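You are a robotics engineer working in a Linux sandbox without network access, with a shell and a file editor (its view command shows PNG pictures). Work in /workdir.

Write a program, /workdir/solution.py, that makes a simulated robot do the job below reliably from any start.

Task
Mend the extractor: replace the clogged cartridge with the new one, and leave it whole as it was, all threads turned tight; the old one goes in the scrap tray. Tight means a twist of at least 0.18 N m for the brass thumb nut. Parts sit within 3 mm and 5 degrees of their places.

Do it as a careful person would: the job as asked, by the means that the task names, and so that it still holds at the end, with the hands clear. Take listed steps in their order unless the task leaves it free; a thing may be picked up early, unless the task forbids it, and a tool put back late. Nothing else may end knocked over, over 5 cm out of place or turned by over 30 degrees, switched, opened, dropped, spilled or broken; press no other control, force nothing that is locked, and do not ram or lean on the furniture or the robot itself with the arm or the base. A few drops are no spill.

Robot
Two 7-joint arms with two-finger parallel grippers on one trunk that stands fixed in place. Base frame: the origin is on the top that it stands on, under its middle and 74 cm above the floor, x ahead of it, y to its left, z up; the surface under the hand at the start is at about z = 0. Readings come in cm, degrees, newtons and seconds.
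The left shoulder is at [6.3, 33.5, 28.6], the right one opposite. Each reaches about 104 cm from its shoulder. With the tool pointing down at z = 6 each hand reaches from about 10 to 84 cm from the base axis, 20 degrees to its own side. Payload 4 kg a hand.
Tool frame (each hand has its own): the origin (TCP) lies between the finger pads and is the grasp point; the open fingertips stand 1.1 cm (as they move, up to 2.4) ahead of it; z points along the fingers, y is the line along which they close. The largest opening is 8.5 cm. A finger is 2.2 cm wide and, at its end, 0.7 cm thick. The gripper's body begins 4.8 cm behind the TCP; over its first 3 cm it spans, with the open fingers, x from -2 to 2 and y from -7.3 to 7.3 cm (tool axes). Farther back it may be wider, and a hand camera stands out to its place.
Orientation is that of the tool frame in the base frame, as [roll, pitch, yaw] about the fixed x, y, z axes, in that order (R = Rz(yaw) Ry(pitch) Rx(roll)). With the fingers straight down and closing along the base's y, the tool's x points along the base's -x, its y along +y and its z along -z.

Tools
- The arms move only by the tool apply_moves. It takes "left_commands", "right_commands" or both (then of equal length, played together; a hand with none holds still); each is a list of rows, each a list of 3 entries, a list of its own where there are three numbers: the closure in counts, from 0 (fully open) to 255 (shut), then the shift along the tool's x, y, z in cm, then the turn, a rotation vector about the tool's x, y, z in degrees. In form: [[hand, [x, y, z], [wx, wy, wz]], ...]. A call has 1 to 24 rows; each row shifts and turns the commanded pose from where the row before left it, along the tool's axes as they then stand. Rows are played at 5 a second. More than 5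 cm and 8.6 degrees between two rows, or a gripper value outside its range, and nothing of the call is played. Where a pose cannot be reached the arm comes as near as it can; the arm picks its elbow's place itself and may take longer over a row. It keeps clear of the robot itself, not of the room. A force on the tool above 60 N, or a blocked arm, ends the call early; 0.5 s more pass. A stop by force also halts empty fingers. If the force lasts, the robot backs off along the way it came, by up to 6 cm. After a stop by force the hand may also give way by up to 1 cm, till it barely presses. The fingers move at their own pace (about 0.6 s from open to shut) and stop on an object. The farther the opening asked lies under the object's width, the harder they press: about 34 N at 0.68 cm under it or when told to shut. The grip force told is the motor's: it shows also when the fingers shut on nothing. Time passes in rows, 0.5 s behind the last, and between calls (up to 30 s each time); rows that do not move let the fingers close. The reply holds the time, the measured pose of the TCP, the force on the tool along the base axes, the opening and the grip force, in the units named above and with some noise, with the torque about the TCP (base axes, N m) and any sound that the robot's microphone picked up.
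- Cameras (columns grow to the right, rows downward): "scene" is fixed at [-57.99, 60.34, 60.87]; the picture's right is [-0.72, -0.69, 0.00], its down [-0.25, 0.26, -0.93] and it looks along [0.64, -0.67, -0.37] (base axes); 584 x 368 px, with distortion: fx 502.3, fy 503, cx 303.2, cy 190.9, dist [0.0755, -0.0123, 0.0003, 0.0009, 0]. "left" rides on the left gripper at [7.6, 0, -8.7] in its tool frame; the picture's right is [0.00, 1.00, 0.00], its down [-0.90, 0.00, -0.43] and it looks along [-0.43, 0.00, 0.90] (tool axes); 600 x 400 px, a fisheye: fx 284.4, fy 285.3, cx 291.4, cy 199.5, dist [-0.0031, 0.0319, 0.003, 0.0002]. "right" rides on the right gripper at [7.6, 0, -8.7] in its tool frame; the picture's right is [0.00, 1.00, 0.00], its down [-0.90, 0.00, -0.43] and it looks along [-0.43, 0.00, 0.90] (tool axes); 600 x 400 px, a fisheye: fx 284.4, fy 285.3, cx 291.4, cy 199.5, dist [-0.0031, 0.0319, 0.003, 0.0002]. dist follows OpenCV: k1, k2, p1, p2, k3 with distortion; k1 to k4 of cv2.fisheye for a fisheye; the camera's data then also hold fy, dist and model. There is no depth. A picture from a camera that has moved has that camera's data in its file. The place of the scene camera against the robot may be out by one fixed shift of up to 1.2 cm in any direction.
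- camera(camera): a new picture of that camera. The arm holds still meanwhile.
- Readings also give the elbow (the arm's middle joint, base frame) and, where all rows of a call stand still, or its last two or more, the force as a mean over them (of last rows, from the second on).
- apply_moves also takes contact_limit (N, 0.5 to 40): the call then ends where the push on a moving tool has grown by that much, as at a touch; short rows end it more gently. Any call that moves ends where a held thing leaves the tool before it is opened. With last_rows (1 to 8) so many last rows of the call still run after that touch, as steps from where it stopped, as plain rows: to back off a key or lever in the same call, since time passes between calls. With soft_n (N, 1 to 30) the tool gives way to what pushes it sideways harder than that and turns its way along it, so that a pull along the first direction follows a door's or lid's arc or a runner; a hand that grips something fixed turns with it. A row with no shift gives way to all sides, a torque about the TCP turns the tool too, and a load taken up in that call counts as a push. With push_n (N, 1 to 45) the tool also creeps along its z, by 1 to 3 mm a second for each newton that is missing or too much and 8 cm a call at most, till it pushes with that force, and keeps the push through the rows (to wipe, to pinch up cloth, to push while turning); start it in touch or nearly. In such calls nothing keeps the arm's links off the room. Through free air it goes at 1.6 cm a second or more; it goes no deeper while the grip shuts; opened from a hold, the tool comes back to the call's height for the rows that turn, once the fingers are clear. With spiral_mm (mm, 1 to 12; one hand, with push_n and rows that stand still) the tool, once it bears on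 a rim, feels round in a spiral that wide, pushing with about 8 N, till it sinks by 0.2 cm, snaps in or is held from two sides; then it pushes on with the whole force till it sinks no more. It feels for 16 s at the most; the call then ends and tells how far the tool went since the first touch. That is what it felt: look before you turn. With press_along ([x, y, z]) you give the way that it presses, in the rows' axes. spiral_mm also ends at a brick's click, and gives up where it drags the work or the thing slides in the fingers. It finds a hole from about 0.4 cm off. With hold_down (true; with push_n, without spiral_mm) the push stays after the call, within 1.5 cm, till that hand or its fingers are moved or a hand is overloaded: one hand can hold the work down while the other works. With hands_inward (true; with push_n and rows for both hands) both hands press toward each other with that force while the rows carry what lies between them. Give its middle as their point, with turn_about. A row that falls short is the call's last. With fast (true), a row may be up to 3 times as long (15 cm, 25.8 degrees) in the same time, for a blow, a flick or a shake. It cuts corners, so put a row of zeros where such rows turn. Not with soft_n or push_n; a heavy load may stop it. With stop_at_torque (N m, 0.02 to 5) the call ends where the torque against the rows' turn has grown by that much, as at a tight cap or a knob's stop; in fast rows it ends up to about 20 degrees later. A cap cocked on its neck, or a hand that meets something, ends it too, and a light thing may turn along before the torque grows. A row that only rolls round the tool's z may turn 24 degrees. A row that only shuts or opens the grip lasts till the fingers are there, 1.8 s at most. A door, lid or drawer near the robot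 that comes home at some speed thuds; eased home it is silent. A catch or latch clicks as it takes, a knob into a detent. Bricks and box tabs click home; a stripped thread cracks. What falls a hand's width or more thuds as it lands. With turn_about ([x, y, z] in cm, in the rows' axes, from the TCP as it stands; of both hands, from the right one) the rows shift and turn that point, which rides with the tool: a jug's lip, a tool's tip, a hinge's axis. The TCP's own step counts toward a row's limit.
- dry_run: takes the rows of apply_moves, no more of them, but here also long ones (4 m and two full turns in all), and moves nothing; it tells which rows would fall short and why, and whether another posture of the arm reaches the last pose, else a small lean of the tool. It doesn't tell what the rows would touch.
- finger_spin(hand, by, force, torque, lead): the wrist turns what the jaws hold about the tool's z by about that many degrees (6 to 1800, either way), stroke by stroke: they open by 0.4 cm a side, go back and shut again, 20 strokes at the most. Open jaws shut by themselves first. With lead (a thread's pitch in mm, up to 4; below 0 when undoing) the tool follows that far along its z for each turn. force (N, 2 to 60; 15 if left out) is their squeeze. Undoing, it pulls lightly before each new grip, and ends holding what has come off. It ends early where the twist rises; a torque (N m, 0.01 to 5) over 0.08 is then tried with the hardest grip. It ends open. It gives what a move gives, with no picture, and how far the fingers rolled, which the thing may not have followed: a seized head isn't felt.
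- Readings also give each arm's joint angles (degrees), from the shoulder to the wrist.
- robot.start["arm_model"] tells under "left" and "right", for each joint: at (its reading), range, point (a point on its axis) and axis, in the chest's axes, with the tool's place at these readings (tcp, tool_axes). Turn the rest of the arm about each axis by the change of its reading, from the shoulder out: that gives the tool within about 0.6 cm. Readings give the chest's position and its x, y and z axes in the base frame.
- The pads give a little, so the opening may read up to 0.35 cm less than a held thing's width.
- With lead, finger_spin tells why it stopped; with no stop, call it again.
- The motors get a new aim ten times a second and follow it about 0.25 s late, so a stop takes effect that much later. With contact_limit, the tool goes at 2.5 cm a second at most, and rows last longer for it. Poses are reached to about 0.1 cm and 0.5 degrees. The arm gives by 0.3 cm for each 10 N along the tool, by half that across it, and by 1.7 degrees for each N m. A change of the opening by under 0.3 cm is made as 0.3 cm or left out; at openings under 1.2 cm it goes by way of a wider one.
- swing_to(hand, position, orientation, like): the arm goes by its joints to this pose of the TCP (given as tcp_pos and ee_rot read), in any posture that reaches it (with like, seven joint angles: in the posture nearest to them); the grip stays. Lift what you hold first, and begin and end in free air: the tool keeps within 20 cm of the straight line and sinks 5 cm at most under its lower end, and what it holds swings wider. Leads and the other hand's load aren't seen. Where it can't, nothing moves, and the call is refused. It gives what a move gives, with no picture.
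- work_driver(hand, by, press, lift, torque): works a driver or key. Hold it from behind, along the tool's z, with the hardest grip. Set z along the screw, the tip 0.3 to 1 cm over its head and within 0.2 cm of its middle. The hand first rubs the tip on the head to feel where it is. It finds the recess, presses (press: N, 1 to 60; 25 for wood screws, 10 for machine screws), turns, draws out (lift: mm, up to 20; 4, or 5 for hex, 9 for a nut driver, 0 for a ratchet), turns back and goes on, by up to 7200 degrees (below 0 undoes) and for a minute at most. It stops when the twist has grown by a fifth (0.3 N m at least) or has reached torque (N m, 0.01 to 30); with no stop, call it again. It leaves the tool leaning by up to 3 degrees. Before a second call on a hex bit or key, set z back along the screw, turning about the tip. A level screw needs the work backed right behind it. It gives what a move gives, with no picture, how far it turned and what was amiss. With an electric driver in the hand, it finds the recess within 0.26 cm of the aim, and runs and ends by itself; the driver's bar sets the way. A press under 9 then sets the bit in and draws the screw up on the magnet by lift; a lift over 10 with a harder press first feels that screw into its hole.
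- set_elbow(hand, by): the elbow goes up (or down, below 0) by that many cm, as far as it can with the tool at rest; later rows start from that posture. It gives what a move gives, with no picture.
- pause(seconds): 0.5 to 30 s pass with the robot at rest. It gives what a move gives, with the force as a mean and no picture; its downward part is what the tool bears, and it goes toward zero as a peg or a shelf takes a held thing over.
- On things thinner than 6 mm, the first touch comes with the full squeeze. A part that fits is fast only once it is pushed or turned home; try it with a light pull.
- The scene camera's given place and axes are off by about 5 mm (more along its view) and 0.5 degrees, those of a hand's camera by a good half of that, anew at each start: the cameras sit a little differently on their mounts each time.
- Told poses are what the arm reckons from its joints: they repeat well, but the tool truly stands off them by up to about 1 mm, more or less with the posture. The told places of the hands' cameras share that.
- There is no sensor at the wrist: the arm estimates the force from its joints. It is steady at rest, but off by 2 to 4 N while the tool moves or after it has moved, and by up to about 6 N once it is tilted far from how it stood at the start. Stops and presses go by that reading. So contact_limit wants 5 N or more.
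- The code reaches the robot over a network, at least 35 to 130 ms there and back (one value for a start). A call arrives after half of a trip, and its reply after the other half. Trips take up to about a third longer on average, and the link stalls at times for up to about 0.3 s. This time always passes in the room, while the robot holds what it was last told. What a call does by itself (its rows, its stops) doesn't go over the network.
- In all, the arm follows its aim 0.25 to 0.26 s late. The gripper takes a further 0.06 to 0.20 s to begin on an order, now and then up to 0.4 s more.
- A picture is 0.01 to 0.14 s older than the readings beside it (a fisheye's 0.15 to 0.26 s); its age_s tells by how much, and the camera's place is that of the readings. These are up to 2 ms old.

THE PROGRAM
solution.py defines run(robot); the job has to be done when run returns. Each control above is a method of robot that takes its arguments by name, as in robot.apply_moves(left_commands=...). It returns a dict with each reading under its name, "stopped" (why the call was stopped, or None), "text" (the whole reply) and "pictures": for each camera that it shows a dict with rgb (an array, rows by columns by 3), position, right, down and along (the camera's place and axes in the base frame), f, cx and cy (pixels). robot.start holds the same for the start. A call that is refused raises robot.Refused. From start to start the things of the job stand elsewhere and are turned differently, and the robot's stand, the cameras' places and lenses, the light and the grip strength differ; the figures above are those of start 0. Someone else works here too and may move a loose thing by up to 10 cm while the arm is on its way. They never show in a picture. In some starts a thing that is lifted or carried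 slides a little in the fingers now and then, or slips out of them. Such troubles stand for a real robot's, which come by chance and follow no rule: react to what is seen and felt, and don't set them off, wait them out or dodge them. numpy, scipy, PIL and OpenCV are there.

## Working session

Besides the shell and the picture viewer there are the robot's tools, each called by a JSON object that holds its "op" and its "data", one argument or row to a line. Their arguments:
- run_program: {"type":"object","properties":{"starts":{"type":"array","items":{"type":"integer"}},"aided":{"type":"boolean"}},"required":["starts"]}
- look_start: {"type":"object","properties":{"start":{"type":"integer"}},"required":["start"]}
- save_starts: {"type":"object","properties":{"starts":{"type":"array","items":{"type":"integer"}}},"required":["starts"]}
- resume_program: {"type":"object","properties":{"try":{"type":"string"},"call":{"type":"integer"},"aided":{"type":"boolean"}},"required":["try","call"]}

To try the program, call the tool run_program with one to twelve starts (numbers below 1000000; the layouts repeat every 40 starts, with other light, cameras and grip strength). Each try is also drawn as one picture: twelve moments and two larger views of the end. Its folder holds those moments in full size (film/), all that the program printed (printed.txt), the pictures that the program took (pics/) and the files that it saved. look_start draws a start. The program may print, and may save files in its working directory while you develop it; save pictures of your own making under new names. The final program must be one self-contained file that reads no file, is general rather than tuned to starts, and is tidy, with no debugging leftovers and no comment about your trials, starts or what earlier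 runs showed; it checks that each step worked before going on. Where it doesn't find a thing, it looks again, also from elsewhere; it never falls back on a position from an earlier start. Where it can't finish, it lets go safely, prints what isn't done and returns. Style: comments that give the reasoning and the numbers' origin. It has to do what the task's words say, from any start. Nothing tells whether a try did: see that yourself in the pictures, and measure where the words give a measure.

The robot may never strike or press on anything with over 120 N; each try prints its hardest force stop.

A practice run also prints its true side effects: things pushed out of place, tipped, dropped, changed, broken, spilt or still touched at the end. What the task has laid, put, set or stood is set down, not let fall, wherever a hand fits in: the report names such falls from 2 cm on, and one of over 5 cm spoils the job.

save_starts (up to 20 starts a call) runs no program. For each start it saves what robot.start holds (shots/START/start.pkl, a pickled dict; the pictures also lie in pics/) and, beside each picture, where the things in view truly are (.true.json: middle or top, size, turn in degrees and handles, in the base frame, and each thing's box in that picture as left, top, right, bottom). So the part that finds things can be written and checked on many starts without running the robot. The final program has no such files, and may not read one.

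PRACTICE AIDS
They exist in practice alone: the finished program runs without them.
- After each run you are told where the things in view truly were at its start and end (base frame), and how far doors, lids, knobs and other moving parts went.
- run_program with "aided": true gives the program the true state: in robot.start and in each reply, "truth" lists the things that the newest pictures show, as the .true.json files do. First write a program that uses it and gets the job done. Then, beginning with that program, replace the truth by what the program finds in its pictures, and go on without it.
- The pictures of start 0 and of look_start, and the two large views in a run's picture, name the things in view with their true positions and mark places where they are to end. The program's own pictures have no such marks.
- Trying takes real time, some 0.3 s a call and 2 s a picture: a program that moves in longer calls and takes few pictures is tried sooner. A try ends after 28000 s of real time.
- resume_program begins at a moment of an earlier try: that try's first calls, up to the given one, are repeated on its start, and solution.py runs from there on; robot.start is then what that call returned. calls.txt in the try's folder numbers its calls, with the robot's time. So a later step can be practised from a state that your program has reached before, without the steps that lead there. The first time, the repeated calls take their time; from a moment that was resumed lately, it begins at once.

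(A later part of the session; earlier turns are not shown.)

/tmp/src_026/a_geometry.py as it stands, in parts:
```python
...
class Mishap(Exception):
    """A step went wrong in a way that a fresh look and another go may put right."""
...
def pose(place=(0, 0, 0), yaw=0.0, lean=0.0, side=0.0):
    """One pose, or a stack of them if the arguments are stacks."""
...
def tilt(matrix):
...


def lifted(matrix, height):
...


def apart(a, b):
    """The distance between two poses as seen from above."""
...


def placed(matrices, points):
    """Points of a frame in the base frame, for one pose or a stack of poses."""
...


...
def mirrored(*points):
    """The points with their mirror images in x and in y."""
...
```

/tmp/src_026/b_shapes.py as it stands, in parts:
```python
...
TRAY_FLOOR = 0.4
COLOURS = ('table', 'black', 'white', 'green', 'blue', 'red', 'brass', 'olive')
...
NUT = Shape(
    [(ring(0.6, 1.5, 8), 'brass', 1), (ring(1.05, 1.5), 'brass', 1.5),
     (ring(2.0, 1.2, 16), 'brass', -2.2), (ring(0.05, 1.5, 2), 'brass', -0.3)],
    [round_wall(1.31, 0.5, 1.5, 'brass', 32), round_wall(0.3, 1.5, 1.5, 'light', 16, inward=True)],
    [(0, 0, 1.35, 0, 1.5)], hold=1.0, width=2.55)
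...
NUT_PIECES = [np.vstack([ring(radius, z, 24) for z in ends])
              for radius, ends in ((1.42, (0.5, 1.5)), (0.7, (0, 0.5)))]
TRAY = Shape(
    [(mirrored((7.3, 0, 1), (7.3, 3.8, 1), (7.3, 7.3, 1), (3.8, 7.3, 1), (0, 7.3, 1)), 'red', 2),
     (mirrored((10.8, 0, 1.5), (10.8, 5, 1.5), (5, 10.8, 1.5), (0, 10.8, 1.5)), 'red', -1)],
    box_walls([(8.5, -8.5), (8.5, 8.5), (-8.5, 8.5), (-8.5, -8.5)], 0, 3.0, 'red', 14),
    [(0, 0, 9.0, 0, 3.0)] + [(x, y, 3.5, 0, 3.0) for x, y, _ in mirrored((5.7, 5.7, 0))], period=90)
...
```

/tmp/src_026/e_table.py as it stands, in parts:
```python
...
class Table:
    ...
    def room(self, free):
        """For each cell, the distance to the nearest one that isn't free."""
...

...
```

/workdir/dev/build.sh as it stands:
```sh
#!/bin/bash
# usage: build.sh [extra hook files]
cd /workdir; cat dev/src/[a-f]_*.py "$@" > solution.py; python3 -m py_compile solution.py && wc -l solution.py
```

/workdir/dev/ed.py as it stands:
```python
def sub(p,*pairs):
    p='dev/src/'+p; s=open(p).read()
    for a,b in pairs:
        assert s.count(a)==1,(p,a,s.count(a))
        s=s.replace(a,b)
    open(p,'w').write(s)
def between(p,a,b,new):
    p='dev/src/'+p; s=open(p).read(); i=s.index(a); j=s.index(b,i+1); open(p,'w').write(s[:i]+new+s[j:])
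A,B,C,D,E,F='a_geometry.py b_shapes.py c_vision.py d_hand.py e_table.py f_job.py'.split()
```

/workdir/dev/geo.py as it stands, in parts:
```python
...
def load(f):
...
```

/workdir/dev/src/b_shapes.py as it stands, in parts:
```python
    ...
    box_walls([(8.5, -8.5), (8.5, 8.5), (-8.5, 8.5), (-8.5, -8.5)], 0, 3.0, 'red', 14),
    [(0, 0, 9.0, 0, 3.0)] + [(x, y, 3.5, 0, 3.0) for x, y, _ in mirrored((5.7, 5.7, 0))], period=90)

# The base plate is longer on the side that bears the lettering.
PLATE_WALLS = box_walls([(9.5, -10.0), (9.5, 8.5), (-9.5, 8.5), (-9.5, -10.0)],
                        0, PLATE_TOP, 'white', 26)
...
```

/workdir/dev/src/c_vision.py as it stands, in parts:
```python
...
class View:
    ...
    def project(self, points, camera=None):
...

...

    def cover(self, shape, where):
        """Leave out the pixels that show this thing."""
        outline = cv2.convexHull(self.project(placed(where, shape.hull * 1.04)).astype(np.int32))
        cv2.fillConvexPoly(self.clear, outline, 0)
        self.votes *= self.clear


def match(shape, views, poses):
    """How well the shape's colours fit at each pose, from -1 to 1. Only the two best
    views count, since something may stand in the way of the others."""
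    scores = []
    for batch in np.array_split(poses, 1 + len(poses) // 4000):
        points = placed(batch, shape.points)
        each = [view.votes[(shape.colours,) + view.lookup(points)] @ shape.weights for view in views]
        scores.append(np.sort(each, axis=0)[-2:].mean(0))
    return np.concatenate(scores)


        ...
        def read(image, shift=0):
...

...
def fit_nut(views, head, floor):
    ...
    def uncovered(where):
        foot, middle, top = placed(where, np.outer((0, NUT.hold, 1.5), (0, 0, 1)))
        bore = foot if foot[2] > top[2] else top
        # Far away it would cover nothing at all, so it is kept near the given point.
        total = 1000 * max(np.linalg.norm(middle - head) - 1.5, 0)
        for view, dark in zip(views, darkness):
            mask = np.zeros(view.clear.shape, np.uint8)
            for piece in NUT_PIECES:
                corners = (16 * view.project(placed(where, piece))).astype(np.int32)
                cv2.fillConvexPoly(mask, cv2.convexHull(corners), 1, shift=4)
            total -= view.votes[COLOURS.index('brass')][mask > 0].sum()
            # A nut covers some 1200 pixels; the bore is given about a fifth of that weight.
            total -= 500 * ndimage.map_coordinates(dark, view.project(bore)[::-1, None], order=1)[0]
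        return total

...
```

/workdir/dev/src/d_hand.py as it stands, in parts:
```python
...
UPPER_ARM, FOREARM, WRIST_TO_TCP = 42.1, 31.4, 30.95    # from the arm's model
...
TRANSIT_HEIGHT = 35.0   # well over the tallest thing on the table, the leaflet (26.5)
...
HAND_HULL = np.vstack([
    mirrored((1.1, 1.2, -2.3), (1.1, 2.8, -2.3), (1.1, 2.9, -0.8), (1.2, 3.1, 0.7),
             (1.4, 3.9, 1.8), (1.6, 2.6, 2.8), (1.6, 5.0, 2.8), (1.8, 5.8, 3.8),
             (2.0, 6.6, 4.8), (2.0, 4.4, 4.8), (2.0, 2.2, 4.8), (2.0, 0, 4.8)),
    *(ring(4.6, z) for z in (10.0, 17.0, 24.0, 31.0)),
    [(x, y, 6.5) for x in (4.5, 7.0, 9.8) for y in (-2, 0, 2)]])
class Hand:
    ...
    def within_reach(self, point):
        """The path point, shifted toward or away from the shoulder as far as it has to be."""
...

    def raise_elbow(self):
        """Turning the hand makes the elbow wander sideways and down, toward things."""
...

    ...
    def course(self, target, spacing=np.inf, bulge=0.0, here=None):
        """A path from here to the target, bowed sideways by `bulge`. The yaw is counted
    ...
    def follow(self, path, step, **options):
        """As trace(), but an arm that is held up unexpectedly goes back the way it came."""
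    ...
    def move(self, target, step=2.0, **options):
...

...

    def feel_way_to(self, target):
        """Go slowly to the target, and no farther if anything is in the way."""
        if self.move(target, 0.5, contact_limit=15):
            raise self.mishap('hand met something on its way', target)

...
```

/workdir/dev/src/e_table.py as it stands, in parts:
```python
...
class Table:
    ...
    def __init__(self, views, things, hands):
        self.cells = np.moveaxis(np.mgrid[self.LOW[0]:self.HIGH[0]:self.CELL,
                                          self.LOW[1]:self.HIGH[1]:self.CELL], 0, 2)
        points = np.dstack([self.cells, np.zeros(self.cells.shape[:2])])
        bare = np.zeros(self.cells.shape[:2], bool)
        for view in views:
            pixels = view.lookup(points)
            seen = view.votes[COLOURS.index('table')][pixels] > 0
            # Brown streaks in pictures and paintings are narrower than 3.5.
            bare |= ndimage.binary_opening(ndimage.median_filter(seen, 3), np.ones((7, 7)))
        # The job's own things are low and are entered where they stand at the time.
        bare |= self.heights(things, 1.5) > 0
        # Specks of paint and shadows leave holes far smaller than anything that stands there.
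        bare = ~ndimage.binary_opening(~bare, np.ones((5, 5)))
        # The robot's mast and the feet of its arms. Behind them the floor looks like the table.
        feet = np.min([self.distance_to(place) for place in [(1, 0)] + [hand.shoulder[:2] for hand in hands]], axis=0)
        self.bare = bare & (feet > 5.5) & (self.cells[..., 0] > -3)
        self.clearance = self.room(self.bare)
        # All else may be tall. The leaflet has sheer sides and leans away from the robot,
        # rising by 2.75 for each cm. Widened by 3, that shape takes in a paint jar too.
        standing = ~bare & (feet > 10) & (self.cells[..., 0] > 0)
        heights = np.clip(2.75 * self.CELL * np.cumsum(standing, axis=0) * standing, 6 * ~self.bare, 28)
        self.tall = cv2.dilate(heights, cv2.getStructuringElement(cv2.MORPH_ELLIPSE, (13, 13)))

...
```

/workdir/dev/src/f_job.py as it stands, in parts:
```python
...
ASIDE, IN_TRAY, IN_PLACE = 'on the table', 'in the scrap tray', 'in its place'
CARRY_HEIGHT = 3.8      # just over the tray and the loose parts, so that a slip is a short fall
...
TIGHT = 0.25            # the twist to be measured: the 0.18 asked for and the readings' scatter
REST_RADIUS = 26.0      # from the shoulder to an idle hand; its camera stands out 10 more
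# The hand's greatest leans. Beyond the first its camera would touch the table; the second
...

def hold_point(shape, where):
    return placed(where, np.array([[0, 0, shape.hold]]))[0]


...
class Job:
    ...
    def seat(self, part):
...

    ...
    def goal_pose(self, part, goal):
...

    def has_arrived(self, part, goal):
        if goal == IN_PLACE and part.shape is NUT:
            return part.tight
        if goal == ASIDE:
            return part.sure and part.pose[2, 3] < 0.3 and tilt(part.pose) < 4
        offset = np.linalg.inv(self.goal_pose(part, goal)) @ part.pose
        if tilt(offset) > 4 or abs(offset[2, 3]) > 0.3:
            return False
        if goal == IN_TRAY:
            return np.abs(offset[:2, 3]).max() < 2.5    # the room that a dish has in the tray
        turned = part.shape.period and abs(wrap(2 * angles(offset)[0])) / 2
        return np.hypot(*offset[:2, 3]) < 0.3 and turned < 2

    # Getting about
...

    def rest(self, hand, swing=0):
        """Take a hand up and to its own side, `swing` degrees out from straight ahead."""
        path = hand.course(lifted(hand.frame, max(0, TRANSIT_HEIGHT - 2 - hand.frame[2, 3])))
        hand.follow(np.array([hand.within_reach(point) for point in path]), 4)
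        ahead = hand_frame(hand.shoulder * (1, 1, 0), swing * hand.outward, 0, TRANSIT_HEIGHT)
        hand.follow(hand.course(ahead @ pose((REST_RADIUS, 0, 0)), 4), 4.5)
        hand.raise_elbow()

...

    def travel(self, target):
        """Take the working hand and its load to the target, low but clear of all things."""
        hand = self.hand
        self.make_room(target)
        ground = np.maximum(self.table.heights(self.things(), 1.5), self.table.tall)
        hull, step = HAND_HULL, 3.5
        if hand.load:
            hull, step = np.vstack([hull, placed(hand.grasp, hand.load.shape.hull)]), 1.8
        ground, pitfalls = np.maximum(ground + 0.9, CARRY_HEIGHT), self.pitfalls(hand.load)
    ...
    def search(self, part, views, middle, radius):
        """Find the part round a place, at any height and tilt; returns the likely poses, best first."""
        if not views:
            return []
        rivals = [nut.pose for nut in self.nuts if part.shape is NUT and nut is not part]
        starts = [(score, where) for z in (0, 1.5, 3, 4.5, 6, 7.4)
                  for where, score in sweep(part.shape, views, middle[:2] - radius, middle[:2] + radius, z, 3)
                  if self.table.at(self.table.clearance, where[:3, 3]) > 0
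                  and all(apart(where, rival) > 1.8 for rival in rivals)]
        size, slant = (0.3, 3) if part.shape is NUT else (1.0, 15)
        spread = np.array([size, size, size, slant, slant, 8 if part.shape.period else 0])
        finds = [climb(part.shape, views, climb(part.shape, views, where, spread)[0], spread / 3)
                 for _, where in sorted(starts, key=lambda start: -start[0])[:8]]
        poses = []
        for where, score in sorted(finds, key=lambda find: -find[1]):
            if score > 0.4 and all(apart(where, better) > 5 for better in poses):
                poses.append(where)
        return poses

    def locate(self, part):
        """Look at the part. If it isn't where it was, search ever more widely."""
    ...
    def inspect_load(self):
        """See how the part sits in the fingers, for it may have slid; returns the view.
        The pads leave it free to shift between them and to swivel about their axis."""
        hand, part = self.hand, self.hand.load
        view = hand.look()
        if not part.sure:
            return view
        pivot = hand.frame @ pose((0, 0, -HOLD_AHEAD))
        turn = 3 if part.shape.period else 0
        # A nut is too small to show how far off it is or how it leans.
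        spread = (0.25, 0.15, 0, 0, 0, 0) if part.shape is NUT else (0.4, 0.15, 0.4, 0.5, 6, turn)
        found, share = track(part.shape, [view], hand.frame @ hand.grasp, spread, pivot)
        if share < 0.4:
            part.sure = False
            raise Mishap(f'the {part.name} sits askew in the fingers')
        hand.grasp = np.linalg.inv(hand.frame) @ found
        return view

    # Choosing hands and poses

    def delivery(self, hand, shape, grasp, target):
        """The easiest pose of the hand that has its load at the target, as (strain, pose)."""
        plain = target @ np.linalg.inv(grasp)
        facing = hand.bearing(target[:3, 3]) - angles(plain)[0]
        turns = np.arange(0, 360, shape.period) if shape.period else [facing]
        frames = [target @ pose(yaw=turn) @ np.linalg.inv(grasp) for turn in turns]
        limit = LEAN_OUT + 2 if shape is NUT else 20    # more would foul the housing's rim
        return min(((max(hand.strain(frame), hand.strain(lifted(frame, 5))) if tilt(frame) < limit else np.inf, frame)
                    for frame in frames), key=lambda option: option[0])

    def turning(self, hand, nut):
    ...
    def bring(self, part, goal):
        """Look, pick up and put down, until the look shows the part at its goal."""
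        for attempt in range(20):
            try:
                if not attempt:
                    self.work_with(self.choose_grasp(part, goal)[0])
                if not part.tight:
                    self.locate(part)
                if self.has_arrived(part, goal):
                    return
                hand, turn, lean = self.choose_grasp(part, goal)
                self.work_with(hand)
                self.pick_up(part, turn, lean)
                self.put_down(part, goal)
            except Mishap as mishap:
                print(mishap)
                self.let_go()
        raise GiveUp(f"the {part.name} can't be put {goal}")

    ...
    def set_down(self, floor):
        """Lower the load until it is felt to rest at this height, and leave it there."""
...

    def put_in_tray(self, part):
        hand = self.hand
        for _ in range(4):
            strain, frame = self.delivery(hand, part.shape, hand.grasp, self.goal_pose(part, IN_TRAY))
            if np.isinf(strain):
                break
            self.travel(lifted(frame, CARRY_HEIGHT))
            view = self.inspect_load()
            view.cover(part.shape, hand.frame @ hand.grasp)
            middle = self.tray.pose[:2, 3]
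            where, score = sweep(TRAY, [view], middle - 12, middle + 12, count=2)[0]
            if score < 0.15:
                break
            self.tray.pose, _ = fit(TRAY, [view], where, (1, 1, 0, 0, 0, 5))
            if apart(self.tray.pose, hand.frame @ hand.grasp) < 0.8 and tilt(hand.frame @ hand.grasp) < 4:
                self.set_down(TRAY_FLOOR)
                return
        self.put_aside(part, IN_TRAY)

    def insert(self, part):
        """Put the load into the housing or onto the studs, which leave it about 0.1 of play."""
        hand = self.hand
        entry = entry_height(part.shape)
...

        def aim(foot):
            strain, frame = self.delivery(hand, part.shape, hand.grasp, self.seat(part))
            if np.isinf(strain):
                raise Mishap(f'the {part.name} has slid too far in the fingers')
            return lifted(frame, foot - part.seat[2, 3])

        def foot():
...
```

```bash
cd /workdir && cat > /tmp/e.py <<'EOF'
exec(open('dev/ed.py').read())
between(C,"    def cover(self, shape, where):","def match(",'''    def silhouette(self, points):
        """A mask of the pixels that the convex hull of the points covers."""
        corners = cv2.convexHull((16 * self.project(points)).astype(np.int32))
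        return cv2.fillConvexPoly(np.zeros(self.clear.shape, np.uint8), corners, 1, shift=4) > 0


''')
sub(C,("""            mask = np.zeros(view.clear.shape, np.uint8)
            for piece in NUT_PIECES:
                corners = (16 * view.project(placed(where, piece))).astype(np.int32)
                cv2.fillConvexPoly(mask, cv2.convexHull(corners), 1, shift=4)
            total -= view.votes[COLOURS.index('brass')][mask > 0].sum()
""","""            head_mask, collar_mask = (view.silhouette(placed(where, piece)) for piece in NUT_PIECES)
            total -= view.votes[COLOURS.index('brass')][head_mask | collar_mask].sum()
"""))
sub(B,("""[(x, y, 3.5, 0, 3.0) for x, y, _ in mirrored((5.7, 5.7, 0))], period=90)
""","""[(x, y, 3.5, 0, 3.0) for x, y, _ in mirrored((5.7, 5.7, 0))],
    period=90, hold=1.0)
TRAY_RIM = np.vstack([wall.points + (0, 0, z) for wall in TRAY.walls for z in (wall.low, wall.high)])
"""))
sub(E,("""        self.clearance = self.room(self.bare)
""","""        self.clearance = self.room(self.bare)
        # How far the table reaches to the left (1) and the right (-1). What lies beyond
        # may look like it in places, so the shorter rows of cells are gone by.
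        rows = self.bare[self.bare.sum(1) * self.CELL > 30]
        self.ends = {side: np.percentile((rows * self.cells[0, :, 1] * side).max(1), 25) for side in (1, -1)}
"""))
between(F,"    def rest(self, hand, swing=0):","    def travel(self, target):",'''    def rest(self, hand):
        """Take a hand up and to its own side."""
        path = hand.course(lifted(hand.frame, max(0, TRANSIT_HEIGHT - 2 - hand.frame[2, 3])))
        hand.follow(np.array([hand.within_reach(point) for point in path]), 4)
        hand.follow(hand.course(resting(hand, 0), 4), 4.5)
        hand.raise_elbow()

    def make_room(self, target):
        """Have the idle arm rest where the working hand and its wrist can come to the target."""
        idle = next(hand for hand in self.hands if hand is not self.hand)
        ways = placed(target, np.array([(0, 0, 0), (0, 0, WRIST_TO_TCP)]))[:, :2] - idle.shoulder[:2]
        # Two hands with their cameras need 24 between them, if the shoulder leaves as much.
        needed = np.minimum(24, np.linalg.norm(ways, axis=1) - 2)

        def leaves_room(frame):
            tip = frame[:2, 3] - idle.shoulder[:2]
            nearest = np.outer(np.clip(ways @ tip / (tip @ tip), 0, 1), tip)
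            return (np.linalg.norm(ways - nearest, axis=1) > needed).all()

        def is_safe(frame):     # a wall stands 10 beyond the table's end
            farthest = (placed(frame, HAND_HULL)[:, 1] * idle.outward).max()
            return farthest < self.table.ends[idle.outward] + 7 and idle.strain(frame) < 20

        if idle.frame[2, 3] < TRANSIT_HEIGHT - 1:
            self.rest(idle)
        if leaves_room(idle.frame):
            return
        frames = [resting(idle, swing) for swing in range(10, 91, 10)]
        frames = [resting(idle, 0), *itertools.takewhile(is_safe, frames)]
        frame = next(filter(leaves_room, frames), frames[-1])
        if apart(frame, idle.frame) > 1.5:
            idle.feel_way_to(frame, 4)

''')
sub(F,("def hold_point(shape, where):",'''def resting(hand, swing):
    """The pose of an idle hand, high up and `swing` degrees out from straight ahead."""
    above_shoulder = pose(np.r_[hand.shoulder[:2], TRANSIT_HEIGHT], swing * hand.outward)
    return above_shoulder @ pose((REST_RADIUS, 0, 0))


def hold_point(shape, where):'''),
("REST_RADIUS = 26.0      # from the shoulder to an idle hand; its camera stands out 10 more","REST_RADIUS = 26.0      # from the shoulder to an idle hand: about the least that is comfortable"),
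("""                if not part.tight:
                    self.locate(part)
""","""                if goal == IN_TRAY:
                    self.locate(self.tray)
                if not part.tight:
                    self.locate(part)
"""),
("""        if share < 0.4:
            part.sure = False
            raise Mishap(f'the {part.name} sits askew in the fingers')
        hand.grasp = np.linalg.inv(hand.frame) @ found
""","""        grasp = np.linalg.inv(hand.frame) @ found
        # So a nut that seems off the middle may as well have slid toward the fingertips.
        if share < 0.4 or part.shape is NUT and abs(hold_point(NUT, grasp)[0]) > 0.35:
            part.sure = False
            raise Mishap(f'the {part.name} sits askew in the fingers')
        hand.grasp = grasp
"""),
("""        return min(((max(hand.strain(frame), hand.strain(lifted(frame, 5))) if tilt(frame) < limit else np.inf, frame)
                    for frame in frames), key=lambda option: option[0])
""","""        strains = [max(hand.strain(frame), hand.strain(lifted(frame, 5))) if tilt(frame) < limit else np.inf
                   for frame in frames]
        # The grille fits either way round, but had better go back as it was.
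        strains = np.add(strains, 30 * np.arange(len(frames)))
        return strains.min(), frames[strains.argmin()]
"""),
("""                poses.append(where)
        return poses
""","""                # Of the turns that look the same, it will have the one nearest to its last.
                alike = where @ pose(yaw=np.arange(0, 360, part.shape.period or 360))
                poses.append(alike[(alike[:, :3, 0] @ part.pose[:3, 0]).argmax()])
        return poses
"""))
between(F,"    def put_in_tray(self, part):","    def insert(self, part):",'''    def aim_at(self, target, height):
        """The hand's pose that has its load at this height above the target."""
        hand = self.hand
        strain, frame = self.delivery(hand, hand.load.shape, hand.grasp, target)
        if np.isinf(strain):
            raise Mishap(f'the {hand.load.name} has slid too far in the fingers')
        return lifted(frame, height)

    def put_in_tray(self, part):
        hand = self.hand
        target = self.goal_pose(part, IN_TRAY)
        self.travel(self.aim_at(target, CARRY_HEIGHT))
        view = self.inspect_load()
        # The load hides too much of the tray to measure it, but a move would show: where
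        # red is expected and where it is seen overlap by 0.9, and by 0.5 if it is 3 off.
        red = view.votes[COLOURS.index('red')]
        red = red * ~view.silhouette(placed(hand.frame @ hand.grasp, part.shape.hull * 1.04))
        inside, around = (view.silhouette(placed(self.tray.pose, TRAY_RIM * (size, size, 1))) for size in (1, 1.6))
        if (inside & (red > 0)).sum() < 0.62 * (inside & (red < 0) | around & (red > 0)).sum():
            raise Mishap('the scrap tray is no longer where it was')
        hand.feel_way_to(self.aim_at(target, CARRY_HEIGHT))
        self.set_down(TRAY_FLOOR)

''')
sub(F,("""            strain, frame = self.delivery(hand, part.shape, hand.grasp, self.seat(part))
            if np.isinf(strain):
                raise Mishap(f'the {part.name} has slid too far in the fingers')
            return lifted(frame, foot - part.seat[2, 3])
""","""            return self.aim_at(self.seat(part), foot - part.seat[2, 3])
"""))
sub(D,('''    def feel_way_to(self, target):
        """Go slowly to the target, and no farther if anything is in the way."""
        if self.move(target, 0.5, contact_limit=15):
''','''    def feel_way_to(self, target, spacing=np.inf):
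        """Go slowly to the target, and no farther if anything is in the way."""
        start = self.frame
        if self.follow(self.course(target, spacing), 0.5, contact_limit=15):
            way = (start - self.frame)[:3, 3]
            self.move(pose(way / max(np.linalg.norm(way), 1)) @ self.frame)     # out of touch again
'''))
EOF
python3 /tmp/e.py; grep -n "ALIKE\|\.cover\|def course" -n dev/src/*.py; bash dev/build.sh dev/hooks.py
```

```text
dev/src/d_hand.py:166:    def course(self, target, spacing=np.inf, bulge=0.0, here=None):
1793 solution.py
```

{"op": "run_program", "data": {
  "starts": [28,36,21,0,1,2,4,5,9,12,17,25],
  "aided": true
}}

```text
start 28: the program ran to its end; ended at 1619 s after 967 calls; force stops 0; side effects: none; picture: runs/029_start28/film.png
truly, at the start (base frame, cm): new cartridge middle [17.2, 56.5, 1.5], turned 83.0 degrees; blue prefilter middle [25.0, 25.0, 4.5], turned -90.0 degrees; black grille middle [25.0, 25.0, 6.9], turned -90.0 degrees; brass thumb nut middle [25.0, 34.2, 7.0], turned -90.0 degrees; brass thumb nut middle [25.0, 15.8, 7.0], turned -90.0 degrees; scrap tray top [18.9, -15.4, 0.4], turned -122.0 degrees; red paint jar middle [45.0, 61.0, 5.1], turned -74.0 degrees; leaflet middle [54.9, 26.5, 13.3], turned -108.0 degrees; blue paint jar middle [63.0, -6.0, 5.1], turned -106.0 degrees; orange paint jar middle [63.0, 58.0, 5.1], turned -110.0 degrees; scrap tray middle [18.9, -15.4, 1.5], turned -122.0 degrees
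truly, at the end (base frame, cm): blue prefilter middle [25.0, 25.1, 4.5], turned -90.0 degrees; black grille middle [25.0, 25.0, 6.9], turned -90.0 degrees; brass thumb nut middle [25.0, 34.2, 6.9], turned -167.0 degrees; brass thumb nut middle [25.0, 15.8, 6.9], turned -136.0 degrees; clogged cartridge middle [18.9, -15.4, 1.9], turned -108.0 degrees; scrap tray top [18.9, -15.4, 0.4], turned -122.0 degrees; green paint jar middle [33.0, -35.0, 5.1], turned -79.0 degrees; yellow paint jar middle [18.0, -37.0, 5.1], turned -85.0 degrees; leaflet middle [54.9, 26.5, 13.3], turned -108.0 degrees; red paint jar middle [45.0, 61.0, 5.1], turned -74.0 degrees; dried pour middle [54.0, -27.0, 0.9], turned -93.0 degrees; scrap tray middle [18.9, -15.4, 1.5], turned -122.0 degrees
[451] the fingers met something above the new cartridge
[453] searching for the new cartridge
[750] the first nut bears a twist of 0.37 N m
[938] the second nut bears a twist of 0.45 N m
cpu 37

start 36: the program ran to its end; ended at 1563 s after 957 calls; force stops 0; side effects: none; picture: runs/029_start36/film.png
truly, at the start (base frame, cm): new cartridge middle [18.7, -7.4, 1.5], turned 101.0 degrees; blue prefilter middle [30.0, -25.0, 4.5], turned -90.0 degrees; black grille middle [30.0, -25.0, 6.9], turned -90.0 degrees; brass thumb nut middle [30.0, -15.8, 7.0], turned -90.0 degrees; brass thumb nut middle [30.0, -34.2, 7.0], turned -90.0 degrees; scrap tray top [17.6, -57.1, 0.4], turned -64.0 degrees; blue paint jar middle [68.0, -56.0, 5.1], turned -106.0 degrees; red paint jar middle [50.0, 11.0, 5.1], turned -74.0 degrees; dried pour middle [59.0, -77.0, 0.9], turned -93.0 degrees; leaflet middle [51.7, -24.8, 13.3], turned -84.0 degrees; green paint jar middle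 [38.0, -85.0, 5.1], turned -79.0 degrees; orange paint jar middle [68.0, 8.0, 5.1], turned -110.0 degrees; scrap tray middle [17.6, -57.1, 1.5], turned -64.0 degrees
truly, at the end (base frame, cm): new cartridge middle [29.9, -25.0, 1.9], turned 106.0 degrees; blue prefilter middle [30.0, -25.0, 4.5], turned -91.0 degrees; black grille middle [30.0, -25.0, 6.9], turned -90.0 degrees; brass thumb nut middle [30.0, -15.8, 6.9], turned -165.0 degrees; brass thumb nut middle [30.0, -34.2, 6.9], turned -179.0 degrees; clogged cartridge middle [17.6, -57.2, 1.9], turned -173.0 degrees; scrap tray top [17.6, -57.1, 0.4], turned -64.0 degrees; purple paint jar middle [40.0, 36.0, 5.1], turned -100.0 degrees; blue paint jar middle [24.0, 37.0, 5.1], turned -102.0 degrees; leaflet middle [51.7, -24.8, 13.3], turned -84.0 degrees; red paint jar middle [50.0, 11.0, 5.1], turned -74.0 degrees; scrap tray middle [17.6, -57.1, 1.5], turned -64.0 degrees
[517] the grille slipped out of the fingers
[519] searching for the grille
[741] the first nut bears a twist of 0.67 N m
[931] the second nut bears a twist of 0.57 N m
cpu 36

start 21: the program ran to its end; ended at 1590 s after 915 calls; force stops 0; side effects: none; picture: runs/029_start21/film.png
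truly, at the start (base frame, cm): new cartridge middle [23.3, 48.7, 1.5], turned -67.0 degrees; blue prefilter middle [30.0, 25.0, 4.5], turned -90.0 degrees; black grille middle [30.0, 25.0, 6.9], turned -90.0 degrees; brass thumb nut middle [30.0, 34.2, 7.0], turned -90.0 degrees; brass thumb nut middle [30.0, 15.8, 7.0], turned -90.0 degrees; scrap tray top [14.7, -12.0, 0.4], turned -88.0 degrees; red paint jar middle [50.0, 61.0, 5.1], turned -74.0 degrees; leaflet middle [60.2, 27.1, 13.3], turned -95.0 degrees; orange paint jar middle [68.0, 58.0, 5.1], turned -110.0 degrees; blue paint jar middle [68.0, -6.0, 5.1], turned -106.0 degrees; scrap tray middle [14.7, -12.0, 1.5], turned -88.0 degrees
truly, at the end (base frame, cm): blue prefilter middle [30.0, 25.0, 4.5], turned -91.0 degrees; black grille middle [30.1, 25.0, 6.9], turned -90.0 degrees; brass thumb nut middle [30.0, 34.2, 6.9], turned -109.0 degrees; brass thumb nut middle [30.0, 15.8, 6.9], turned -103.0 degrees; clogged cartridge middle [14.7, -12.1, 1.9], turned -150.0 degrees; scrap tray top [14.7, -12.0, 0.4], turned -88.0 degrees; green paint jar middle [38.0, -35.0, 5.1], turned -79.0 degrees; yellow paint jar middle [23.0, -37.0, 5.1], turned -85.0 degrees; leaflet middle [60.2, 27.1, 13.3], turned -95.0 degrees; red paint jar middle [50.0, 61.0, 5.1], turned -74.0 degrees; dried pour middle [59.0, -27.0, 0.9], turned -93.0 degrees
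[699] the first nut bears a twist of 0.63 N m
[888] the second nut bears a twist of 0.57 N m
cpu 30

start 0: the program ran to its end; ended at 1740 s after 1017 calls; force stops 0; side effects: none; picture: runs/029_start0/film.png
truly, at the start (base frame, cm): new cartridge middle [7.0, -15.8, 1.5], turned 147.0 degrees; blue prefilter middle [30.0, -25.0, 4.5], turned -90.0 degrees; black grille middle [30.0, -25.0, 6.9], turned -90.0 degrees; brass thumb nut middle [30.0, -15.8, 7.0], turned -90.0 degrees; brass thumb nut middle [30.0, -34.2, 7.0], turned -90.0 degrees; scrap tray top [25.4, -60.1, 0.4], turned -51.0 degrees; red paint jar middle [50.0, 11.0, 5.1], turned -74.0 degrees; orange paint jar middle [68.0, 8.0, 5.1], turned -110.0 degrees; leaflet middle [63.6, -26.8, 13.3], turned -94.0 degrees; scrap tray middle [25.4, -60.1, 1.5], turned -51.0 degrees; blue paint jar middle [68.0, -56.0, 5.1], turned -106.0 degrees; dried pour middle [63.0, 30.0, 0.9], turned -95.0 degrees
truly, at the end (base frame, cm): blue prefilter middle [30.0, -25.1, 4.5], turned -94.0 degrees; black grille middle [30.0, -25.1, 6.9], turned -90.0 degrees; brass thumb nut middle [30.0, -15.8, 6.9], turned -126.0 degrees; brass thumb nut middle [30.0, -34.2, 6.9], turned -140.0 degrees; clogged cartridge middle [25.5, -60.2, 1.9], turned -163.0 degrees; scrap tray top [25.4, -60.1, 0.4], turned -51.0 degrees; purple paint jar middle [40.0, 36.0, 5.1], turned -100.0 degrees; blue paint jar middle [24.0, 37.0, 5.1], turned -102.0 degrees; leaflet middle [63.6, -26.8, 13.3], turned -94.0 degrees; red paint jar middle [50.0, 11.0, 5.1], turned -74.0 degrees; scrap tray middle [25.4, -60.1, 1.5], turned -51.0 degrees
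[295] the second nut slipped out of the fingers
[297] searching for the second nut
[364] searching for the second nut
[547] the prefilter slipped out of the fingers
[549] searching for the prefilter
[805] the first nut bears a twist of 0.44 N m
[991] the second nut bears a twist of 0.43 N m
cpu 47

start 1: the program ran to its end; ended at 1544 s after 928 calls; force stops 0; side effects: none; picture: runs/029_start1/film.png
truly, at the start (base frame, cm): new cartridge middle [16.7, 9.8, 1.5], turned -30.0 degrees; blue prefilter middle [35.0, -30.0, 4.5], turned -90.0 degrees; black grille middle [35.0, -30.0, 6.9], turned -90.0 degrees; brass thumb nut middle [35.0, -20.8, 7.0], turned -90.0 degrees; brass thumb nut middle [35.0, -39.2, 7.0], turned -90.0 degrees; scrap tray top [22.3, -59.7, 0.4], turned -60.0 degrees; red paint jar middle [55.0, 6.0, 5.1], turned -74.0 degrees; leaflet middle [57.0, -29.7, 13.3], turned -90.0 degrees; scrap tray middle [22.3, -59.7, 1.5], turned -60.0 degrees; orange paint jar middle [73.0, 3.0, 5.1], turned -110.0 degrees; blue paint jar middle [73.0, -61.0, 5.1], turned -106.0 degrees
truly, at the end (base frame, cm): new cartridge middle [35.0, -30.0, 1.9], turned -100.0 degrees; blue prefilter middle [35.1, -30.1, 4.5], turned -90.0 degrees; black grille middle [35.0, -30.0, 6.9], turned -90.0 degrees; brass thumb nut middle [35.0, -20.8, 6.9], turned -165.0 degrees; brass thumb nut middle [35.0, -39.2, 6.9], turned -158.0 degrees; clogged cartridge middle [22.3, -59.8, 1.9], turned -155.0 degrees; scrap tray top [22.3, -59.7, 0.4], turned -60.0 degrees; blue paint jar middle [29.0, 32.0, 5.1], turned -102.0 degrees; purple paint jar middle [45.0, 31.0, 5.1], turned -100.0 degrees; leaflet middle [57.0, -29.7,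 13.3], turned -90.0 degrees; scrap tray middle [22.3, -59.7, 1.5], turned -60.0 degrees
[713] the first nut bears a twist of 0.34 N m
[901] the second nut bears a twist of 0.40 N m
cpu 32

start 2: the program ran to its end; ended at 1579 s after 951 calls; force stops 0; side effects: none; picture: runs/029_start2/film.png
truly, at the start (base frame, cm): new cartridge middle [16.7, 0.1, 1.5], turned 100.0 degrees; blue prefilter middle [30.0, -25.0, 4.5], turned -90.0 degrees; black grille middle [30.0, -25.0, 6.9], turned -90.0 degrees; brass thumb nut middle [30.0, -15.8, 7.0], turned -90.0 degrees; brass thumb nut middle [30.0, -34.2, 7.0], turned -90.0 degrees; scrap tray top [27.8, -65.9, 0.4], turned -64.0 degrees; red paint jar middle [50.0, 11.0, 5.1], turned -74.0 degrees; orange paint jar middle [68.0, 8.0, 5.1], turned -110.0 degrees; leaflet middle [50.5, -19.7, 13.3], turned -93.0 degrees; scrap tray middle [27.8, -65.9, 1.5], turned -64.0 degrees; blue paint jar middle [68.0, -56.0, 5.1], turned -106.0 degrees; dried pour middle [63.0, 30.0, 0.9], turned -95.0 degrees; green paint jar middle [38.0, -85.0, 5.1], turned -79.0 degrees
truly, at the end (base frame, cm): new cartridge middle [30.0, -25.1, 1.9], turned 104.0 degrees; blue prefilter middle [29.9, -25.0, 4.5], turned -63.0 degrees; black grille middle [30.1, -25.0, 6.9], turned -90.0 degrees; brass thumb nut middle [30.0, -15.8, 6.9], turned -165.0 degrees; brass thumb nut middle [30.0, -34.2, 6.9], turned -174.0 degrees; clogged cartridge middle [27.9, -66.0, 1.9], turned -165.0 degrees; scrap tray top [27.8, -65.9, 0.4], turned -64.0 degrees; blue paint jar middle [24.0, 37.0, 5.1], turned -102.0 degrees; purple paint jar middle [40.0, 36.0, 5.1], turned -100.0 degrees; leaflet middle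 [50.5, -19.7, 13.3], turned -93.0 degrees
[375] searching for the scrap tray
[739] the first nut bears a twist of 0.55 N m
[925] the second nut bears a twist of 0.52 N m
cpu 34

start 4: the program ran to its end; ended at 1462 s after 896 calls; force stops 0; side effects: none; picture: runs/029_start4/film.png
truly, at the start (base frame, cm): new cartridge middle [28.6, 51.6, 1.5], turned -150.0 degrees; blue prefilter middle [30.0, 15.0, 4.5], turned -90.0 degrees; black grille middle [30.0, 15.0, 6.9], turned -90.0 degrees; brass thumb nut middle [30.0, 24.2, 7.0], turned -90.0 degrees; brass thumb nut middle [30.0, 5.8, 7.0], turned -90.0 degrees; scrap tray top [27.0, -20.9, 0.4], turned -100.0 degrees; leaflet middle [52.3, 13.7, 13.3], turned -88.0 degrees; red paint jar middle [50.0, 51.0, 5.1], turned -74.0 degrees; orange paint jar middle [68.0, 48.0, 5.1], turned -110.0 degrees; purple paint jar middle [40.0, 76.0, 5.1], turned -100.0 degrees; blue paint jar middle [68.0, -16.0, 5.1], turned -106.0 degrees; dried pour middle [63.0, 70.0, 0.9], turned -95.0 degrees
truly, at the end (base frame, cm): blue prefilter middle [30.0, 15.1, 4.5], turned -90.0 degrees; black grille middle [30.1, 14.9, 6.9], turned -90.0 degrees; brass thumb nut middle [30.0, 24.2, 6.9], turned -167.0 degrees; brass thumb nut middle [30.0, 5.8, 6.9], turned -149.0 degrees; clogged cartridge middle [26.9, -21.0, 1.9], turned -122.0 degrees; scrap tray top [27.0, -20.9, 0.4], turned -100.0 degrees; yellow paint jar middle [23.0, -47.0, 5.1], turned -85.0 degrees; green paint jar middle [38.0, -45.0, 5.1], turned -79.0 degrees; leaflet middle [52.3, 13.7, 13.3], turned -88.0 degrees; red paint jar middle [50.0, 51.0, 5.1], turned -74.0 degrees; scrap tray middle [27.0, -20.9, 1.5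], turned -100.0 degrees
[684] the first nut bears a twist of 0.26 N m
[870] the second nut bears a twist of 0.27 N m
cpu 30

start 5: the program ran to its end; ended at 1724 s after 1026 calls; force stops 0; side effects: none; picture: runs/029_start5/film.png
truly, at the start (base frame, cm): new cartridge middle [24.3, 57.7, 1.5], turned -120.0 degrees; blue prefilter middle [35.0, 20.0, 4.5], turned -90.0 degrees; black grille middle [35.0, 20.0, 6.9], turned -90.0 degrees; brass thumb nut middle [35.0, 29.2, 7.0], turned -90.0 degrees; brass thumb nut middle [35.0, 10.8, 7.0], turned -90.0 degrees; scrap tray top [22.0, -21.5, 0.4], turned -85.0 degrees; leaflet middle [55.3, 16.4, 13.3], turned -94.0 degrees; red paint jar middle [55.0, 56.0, 5.1], turned -74.0 degrees; purple paint jar middle [45.0, 81.0, 5.1], turned -100.0 degrees; blue paint jar middle [29.0, 82.0, 5.1], turned -102.0 degrees; scrap tray middle [22.0, -21.5, 1.5], turned -85.0 degrees; orange paint jar middle [73.0, 53.0, 5.1], turned -110.0 degrees
truly, at the end (base frame, cm): blue prefilter middle [35.1, 20.1, 4.5], turned -93.0 degrees; black grille middle [35.0, 20.0, 6.9], turned -90.0 degrees; brass thumb nut middle [35.0, 29.2, 6.9], turned -89.0 degrees; brass thumb nut middle [35.0, 10.8, 6.9], turned -66.0 degrees; clogged cartridge middle [22.0, -21.5, 1.9], turned -139.0 degrees; scrap tray top [22.0, -21.5, 0.4], turned -85.0 degrees; yellow paint jar middle [28.0, -42.0, 5.1], turned -85.0 degrees; green paint jar middle [43.0, -40.0, 5.1], turned -79.0 degrees; leaflet middle [55.3, 16.4, 13.3], turned -94.0 degrees; scrap tray middle [22.0, -21.5, 1.5], turned -85.0 degrees; red paint jar middle [55.0, 56.0, 5.1], turned -74.0 degrees
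[456] the new cartridge is no longer where it was
[458] searching for the new cartridge
[541] the prefilter slipped out of the fingers
[543] searching for the prefilter
[808] the first nut bears a twist of 0.52 N m
[996] the second nut bears a twist of 0.50 N m
cpu 42

start 9: the program ran to its end; ended at 1561 s after 947 calls; force stops 0; side effects: none; picture: runs/029_start9/film.png
truly, at the start (base frame, cm): new cartridge middle [25.4, 11.0, 1.5], turned -161.0 degrees; blue prefilter middle [25.0, -20.0, 4.5], turned -90.0 degrees; black grille middle [25.0, -20.0, 6.9], turned -90.0 degrees; brass thumb nut middle [25.0, -10.8, 7.0], turned -90.0 degrees; brass thumb nut middle [25.0, -29.2, 7.0], turned -90.0 degrees; scrap tray top [23.3, -45.9, 0.4], turned -108.0 degrees; blue paint jar middle [63.0, -51.0, 5.1], turned -106.0 degrees; leaflet middle [50.5, -15.8, 13.3], turned -83.0 degrees; dried pour middle [54.0, -72.0, 0.9], turned -93.0 degrees; scrap tray middle [23.3, -45.9, 1.5], turned -108.0 degrees; green paint jar middle [33.0, -80.0, 5.1], turned -79.0 degrees; red paint jar middle [45.0, 16.0, 5.1], turned -74.0 degrees; orange paint jar middle [63.0, 13.0, 5.1], turned -110.0 degrees
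truly, at the end (base frame, cm): blue prefilter middle [25.0, -20.0, 4.5], turned -90.0 degrees; black grille middle [24.9, -20.0, 6.9], turned -90.0 degrees; brass thumb nut middle [25.0, -10.8, 6.9], turned 125.0 degrees; brass thumb nut middle [25.0, -29.2, 6.9], turned -34.0 degrees; clogged cartridge middle [23.3, -45.9, 1.9], turned -161.0 degrees; scrap tray top [23.3, -45.9, 0.4], turned -108.0 degrees; purple paint jar middle [35.0, 41.0, 5.1], turned -100.0 degrees; blue paint jar middle [19.0, 42.0, 5.1], turned -102.0 degrees; leaflet middle [50.5, -15.8, 13.3], turned -83.0 degrees; red paint jar middle [45.0, 16.0, 5.1], turned -74.0 degrees; scrap tray middle [23.3, -45.9, 1.5], turned -108.0 degrees; dried pour middle [58.0, 35.0, 0.9], turned -95.0 degrees
[731] the first nut bears a twist of 0.41 N m
[920] the second nut bears a twist of 0.47 N m
cpu 32

start 12: the program ran to its end; ended at 1598 s after 943 calls; force stops 0; side effects: none; picture: runs/029_start12/film.png
truly, at the start (base frame, cm): new cartridge middle [23.8, 50.5, 1.5], turned 63.0 degrees; blue prefilter middle [30.0, 25.0, 4.5], turned -90.0 degrees; black grille middle [30.0, 25.0, 6.9], turned -90.0 degrees; brass thumb nut middle [30.0, 34.2, 7.0], turned -90.0 degrees; brass thumb nut middle [30.0, 15.8, 7.0], turned -90.0 degrees; scrap tray top [33.1, -7.9, 0.4], turned -103.0 degrees; red paint jar middle [50.0, 61.0, 5.1], turned -74.0 degrees; scrap tray middle [33.1, -7.9, 1.5], turned -103.0 degrees; orange paint jar middle [68.0, 58.0, 5.1], turned -110.0 degrees; blue paint jar middle [68.0, -6.0, 5.1], turned -106.0 degrees; leaflet middle [64.6, 22.4, 13.3], turned -86.0 degrees; purple paint jar middle [40.0, 86.0, 5.1], turned -100.0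 degrees
truly, at the end (base frame, cm): blue prefilter middle [30.0, 25.0, 4.5], turned -90.0 degrees; black grille middle [30.0, 24.9, 6.9], turned -90.0 degrees; brass thumb nut middle [30.0, 34.2, 6.9], turned -105.0 degrees; brass thumb nut middle [30.0, 15.8, 6.9], turned -99.0 degrees; clogged cartridge middle [33.3, -7.7, 1.9], turned -115.0 degrees; scrap tray top [33.1, -7.9, 0.4], turned -103.0 degrees; green paint jar middle [38.0, -35.0, 5.1], turned -79.0 degrees; yellow paint jar middle [23.0, -37.0, 5.1], turned -85.0 degrees; scrap tray middle [33.1, -7.9, 1.5], turned -103.0 degrees; leaflet middle [64.6, 22.4, 13.3], turned -86.0 degrees; dried pour middle [59.0, -27.0, 0.9], turned -93.0 degrees; red paint jar middle [50.0, 61.0, 5.1], turned -74.0 degrees
[727] the first nut bears a twist of 0.51 N m
[918] the second nut bears a twist of 0.45 N m
cpu 34

start 17: the program ran to its end; ended at 1500 s after 925 calls; force stops 0; side effects: none; picture: runs/029_start17/film.png
truly, at the start (base frame, cm): new cartridge middle [18.0, 0.0, 1.5], turned 26.0 degrees; blue prefilter middle [30.0, -25.0, 4.5], turned -90.0 degrees; black grille middle [30.0, -25.0, 6.9], turned -90.0 degrees; brass thumb nut middle [30.0, -15.8, 7.0], turned -90.0 degrees; brass thumb nut middle [30.0, -34.2, 7.0], turned -90.0 degrees; scrap tray top [21.2, -52.7, 0.4], turned -109.0 degrees; blue paint jar middle [68.0, -56.0, 5.1], turned -106.0 degrees; red paint jar middle [50.0, 11.0, 5.1], turned -74.0 degrees; leaflet middle [61.1, -24.3, 13.3], turned -85.0 degrees; scrap tray middle [21.2, -52.7, 1.5], turned -109.0 degrees; green paint jar middle [38.0, -85.0, 5.1], turned -79.0 degrees; dried pour middle [59.0, -77.0, 0.9], turned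 -93.0 degrees; orange paint jar middle [68.0, 8.0, 5.1], turned -110.0 degrees
truly, at the end (base frame, cm): new cartridge middle [29.9, -25.1, 1.9], turned 29.0 degrees; blue prefilter middle [29.9, -25.0, 4.5], turned -87.0 degrees; black grille middle [30.0, -25.1, 6.9], turned -90.0 degrees; brass thumb nut middle [30.0, -15.8, 6.9], turned -155.0 degrees; brass thumb nut middle [30.0, -34.2, 6.9], turned -134.0 degrees; clogged cartridge middle [21.3, -52.7, 1.9], turned -160.0 degrees; scrap tray top [21.2, -52.7, 0.4], turned -109.0 degrees; purple paint jar middle [40.0, 36.0, 5.1], turned -100.0 degrees; blue paint jar middle [24.0, 37.0, 5.1], turned -102.0 degrees; leaflet middle [61.1, -24.3, 13.3], turned -85.0 degrees; scrap tray middle [21.2, -52.7, 1.5], turned -109.0 degrees; red paint jar middle [50.0, 11.0, 5.1], turned -74.0 degrees
[704] the first nut bears a twist of 0.36 N m
[898] the second nut bears a twist of 0.34 N m
cpu 31

start 25: the program ran to its end; ended at 1630 s after 959 calls; force stops 0; side effects: none; picture: runs/029_start25/film.png
truly, at the start (base frame, cm): new cartridge middle [17.9, -11.7, 1.5], turned -20.0 degrees; blue prefilter middle [25.0, -30.0, 4.5], turned -90.0 degrees; black grille middle [25.0, -30.0, 6.9], turned -90.0 degrees; brass thumb nut middle [25.0, -20.8, 7.0], turned -90.0 degrees; brass thumb nut middle [25.0, -39.2, 7.0], turned -90.0 degrees; scrap tray top [21.8, -58.4, 0.4], turned -103.0 degrees; blue paint jar middle [63.0, -61.0, 5.1], turned -106.0 degrees; red paint jar middle [45.0, 6.0, 5.1], turned -74.0 degrees; scrap tray middle [21.8, -58.4, 1.5], turned -103.0 degrees; orange paint jar middle [63.0, 3.0, 5.1], turned -110.0 degrees; leaflet middle [52.0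, -29.6, 13.3], turned -70.0 degrees; dried pour middle [54.0, -82.0, 0.9], turned -93.0 degrees; green paint jar middle [33.0, -90.0, 5.1], turned -79.0 degrees
truly, at the end (base frame, cm): blue prefilter middle [25.0, -30.0, 4.5], turned -90.0 degrees; black grille middle [25.0, -30.0, 6.9], turned -90.0 degrees; brass thumb nut middle [25.0, -20.8, 6.9], turned -147.0 degrees; brass thumb nut middle [25.0, -39.2, 6.9], turned -173.0 degrees; clogged cartridge middle [21.9, -58.4, 1.9], turned -158.0 degrees; scrap tray top [21.8, -58.4, 0.4], turned -103.0 degrees; purple paint jar middle [35.0, 31.0, 5.1], turned -100.0 degrees; blue paint jar middle [19.0, 32.0, 5.1], turned -102.0 degrees; leaflet middle [52.0, -29.6, 13.3], turned -70.0 degrees; red paint jar middle [45.0, 6.0, 5.1], turned -74.0 degrees; dried pour middle [58.0, 25.0, 0.9], turned -95.0 degrees; scrap tray middle [21.8, -58.4, 1.5], turned -103.0 degrees
[736] the first nut bears a twist of 0.42 N m
[930] the second nut bears a twist of 0.42 N m
cpu 32
```

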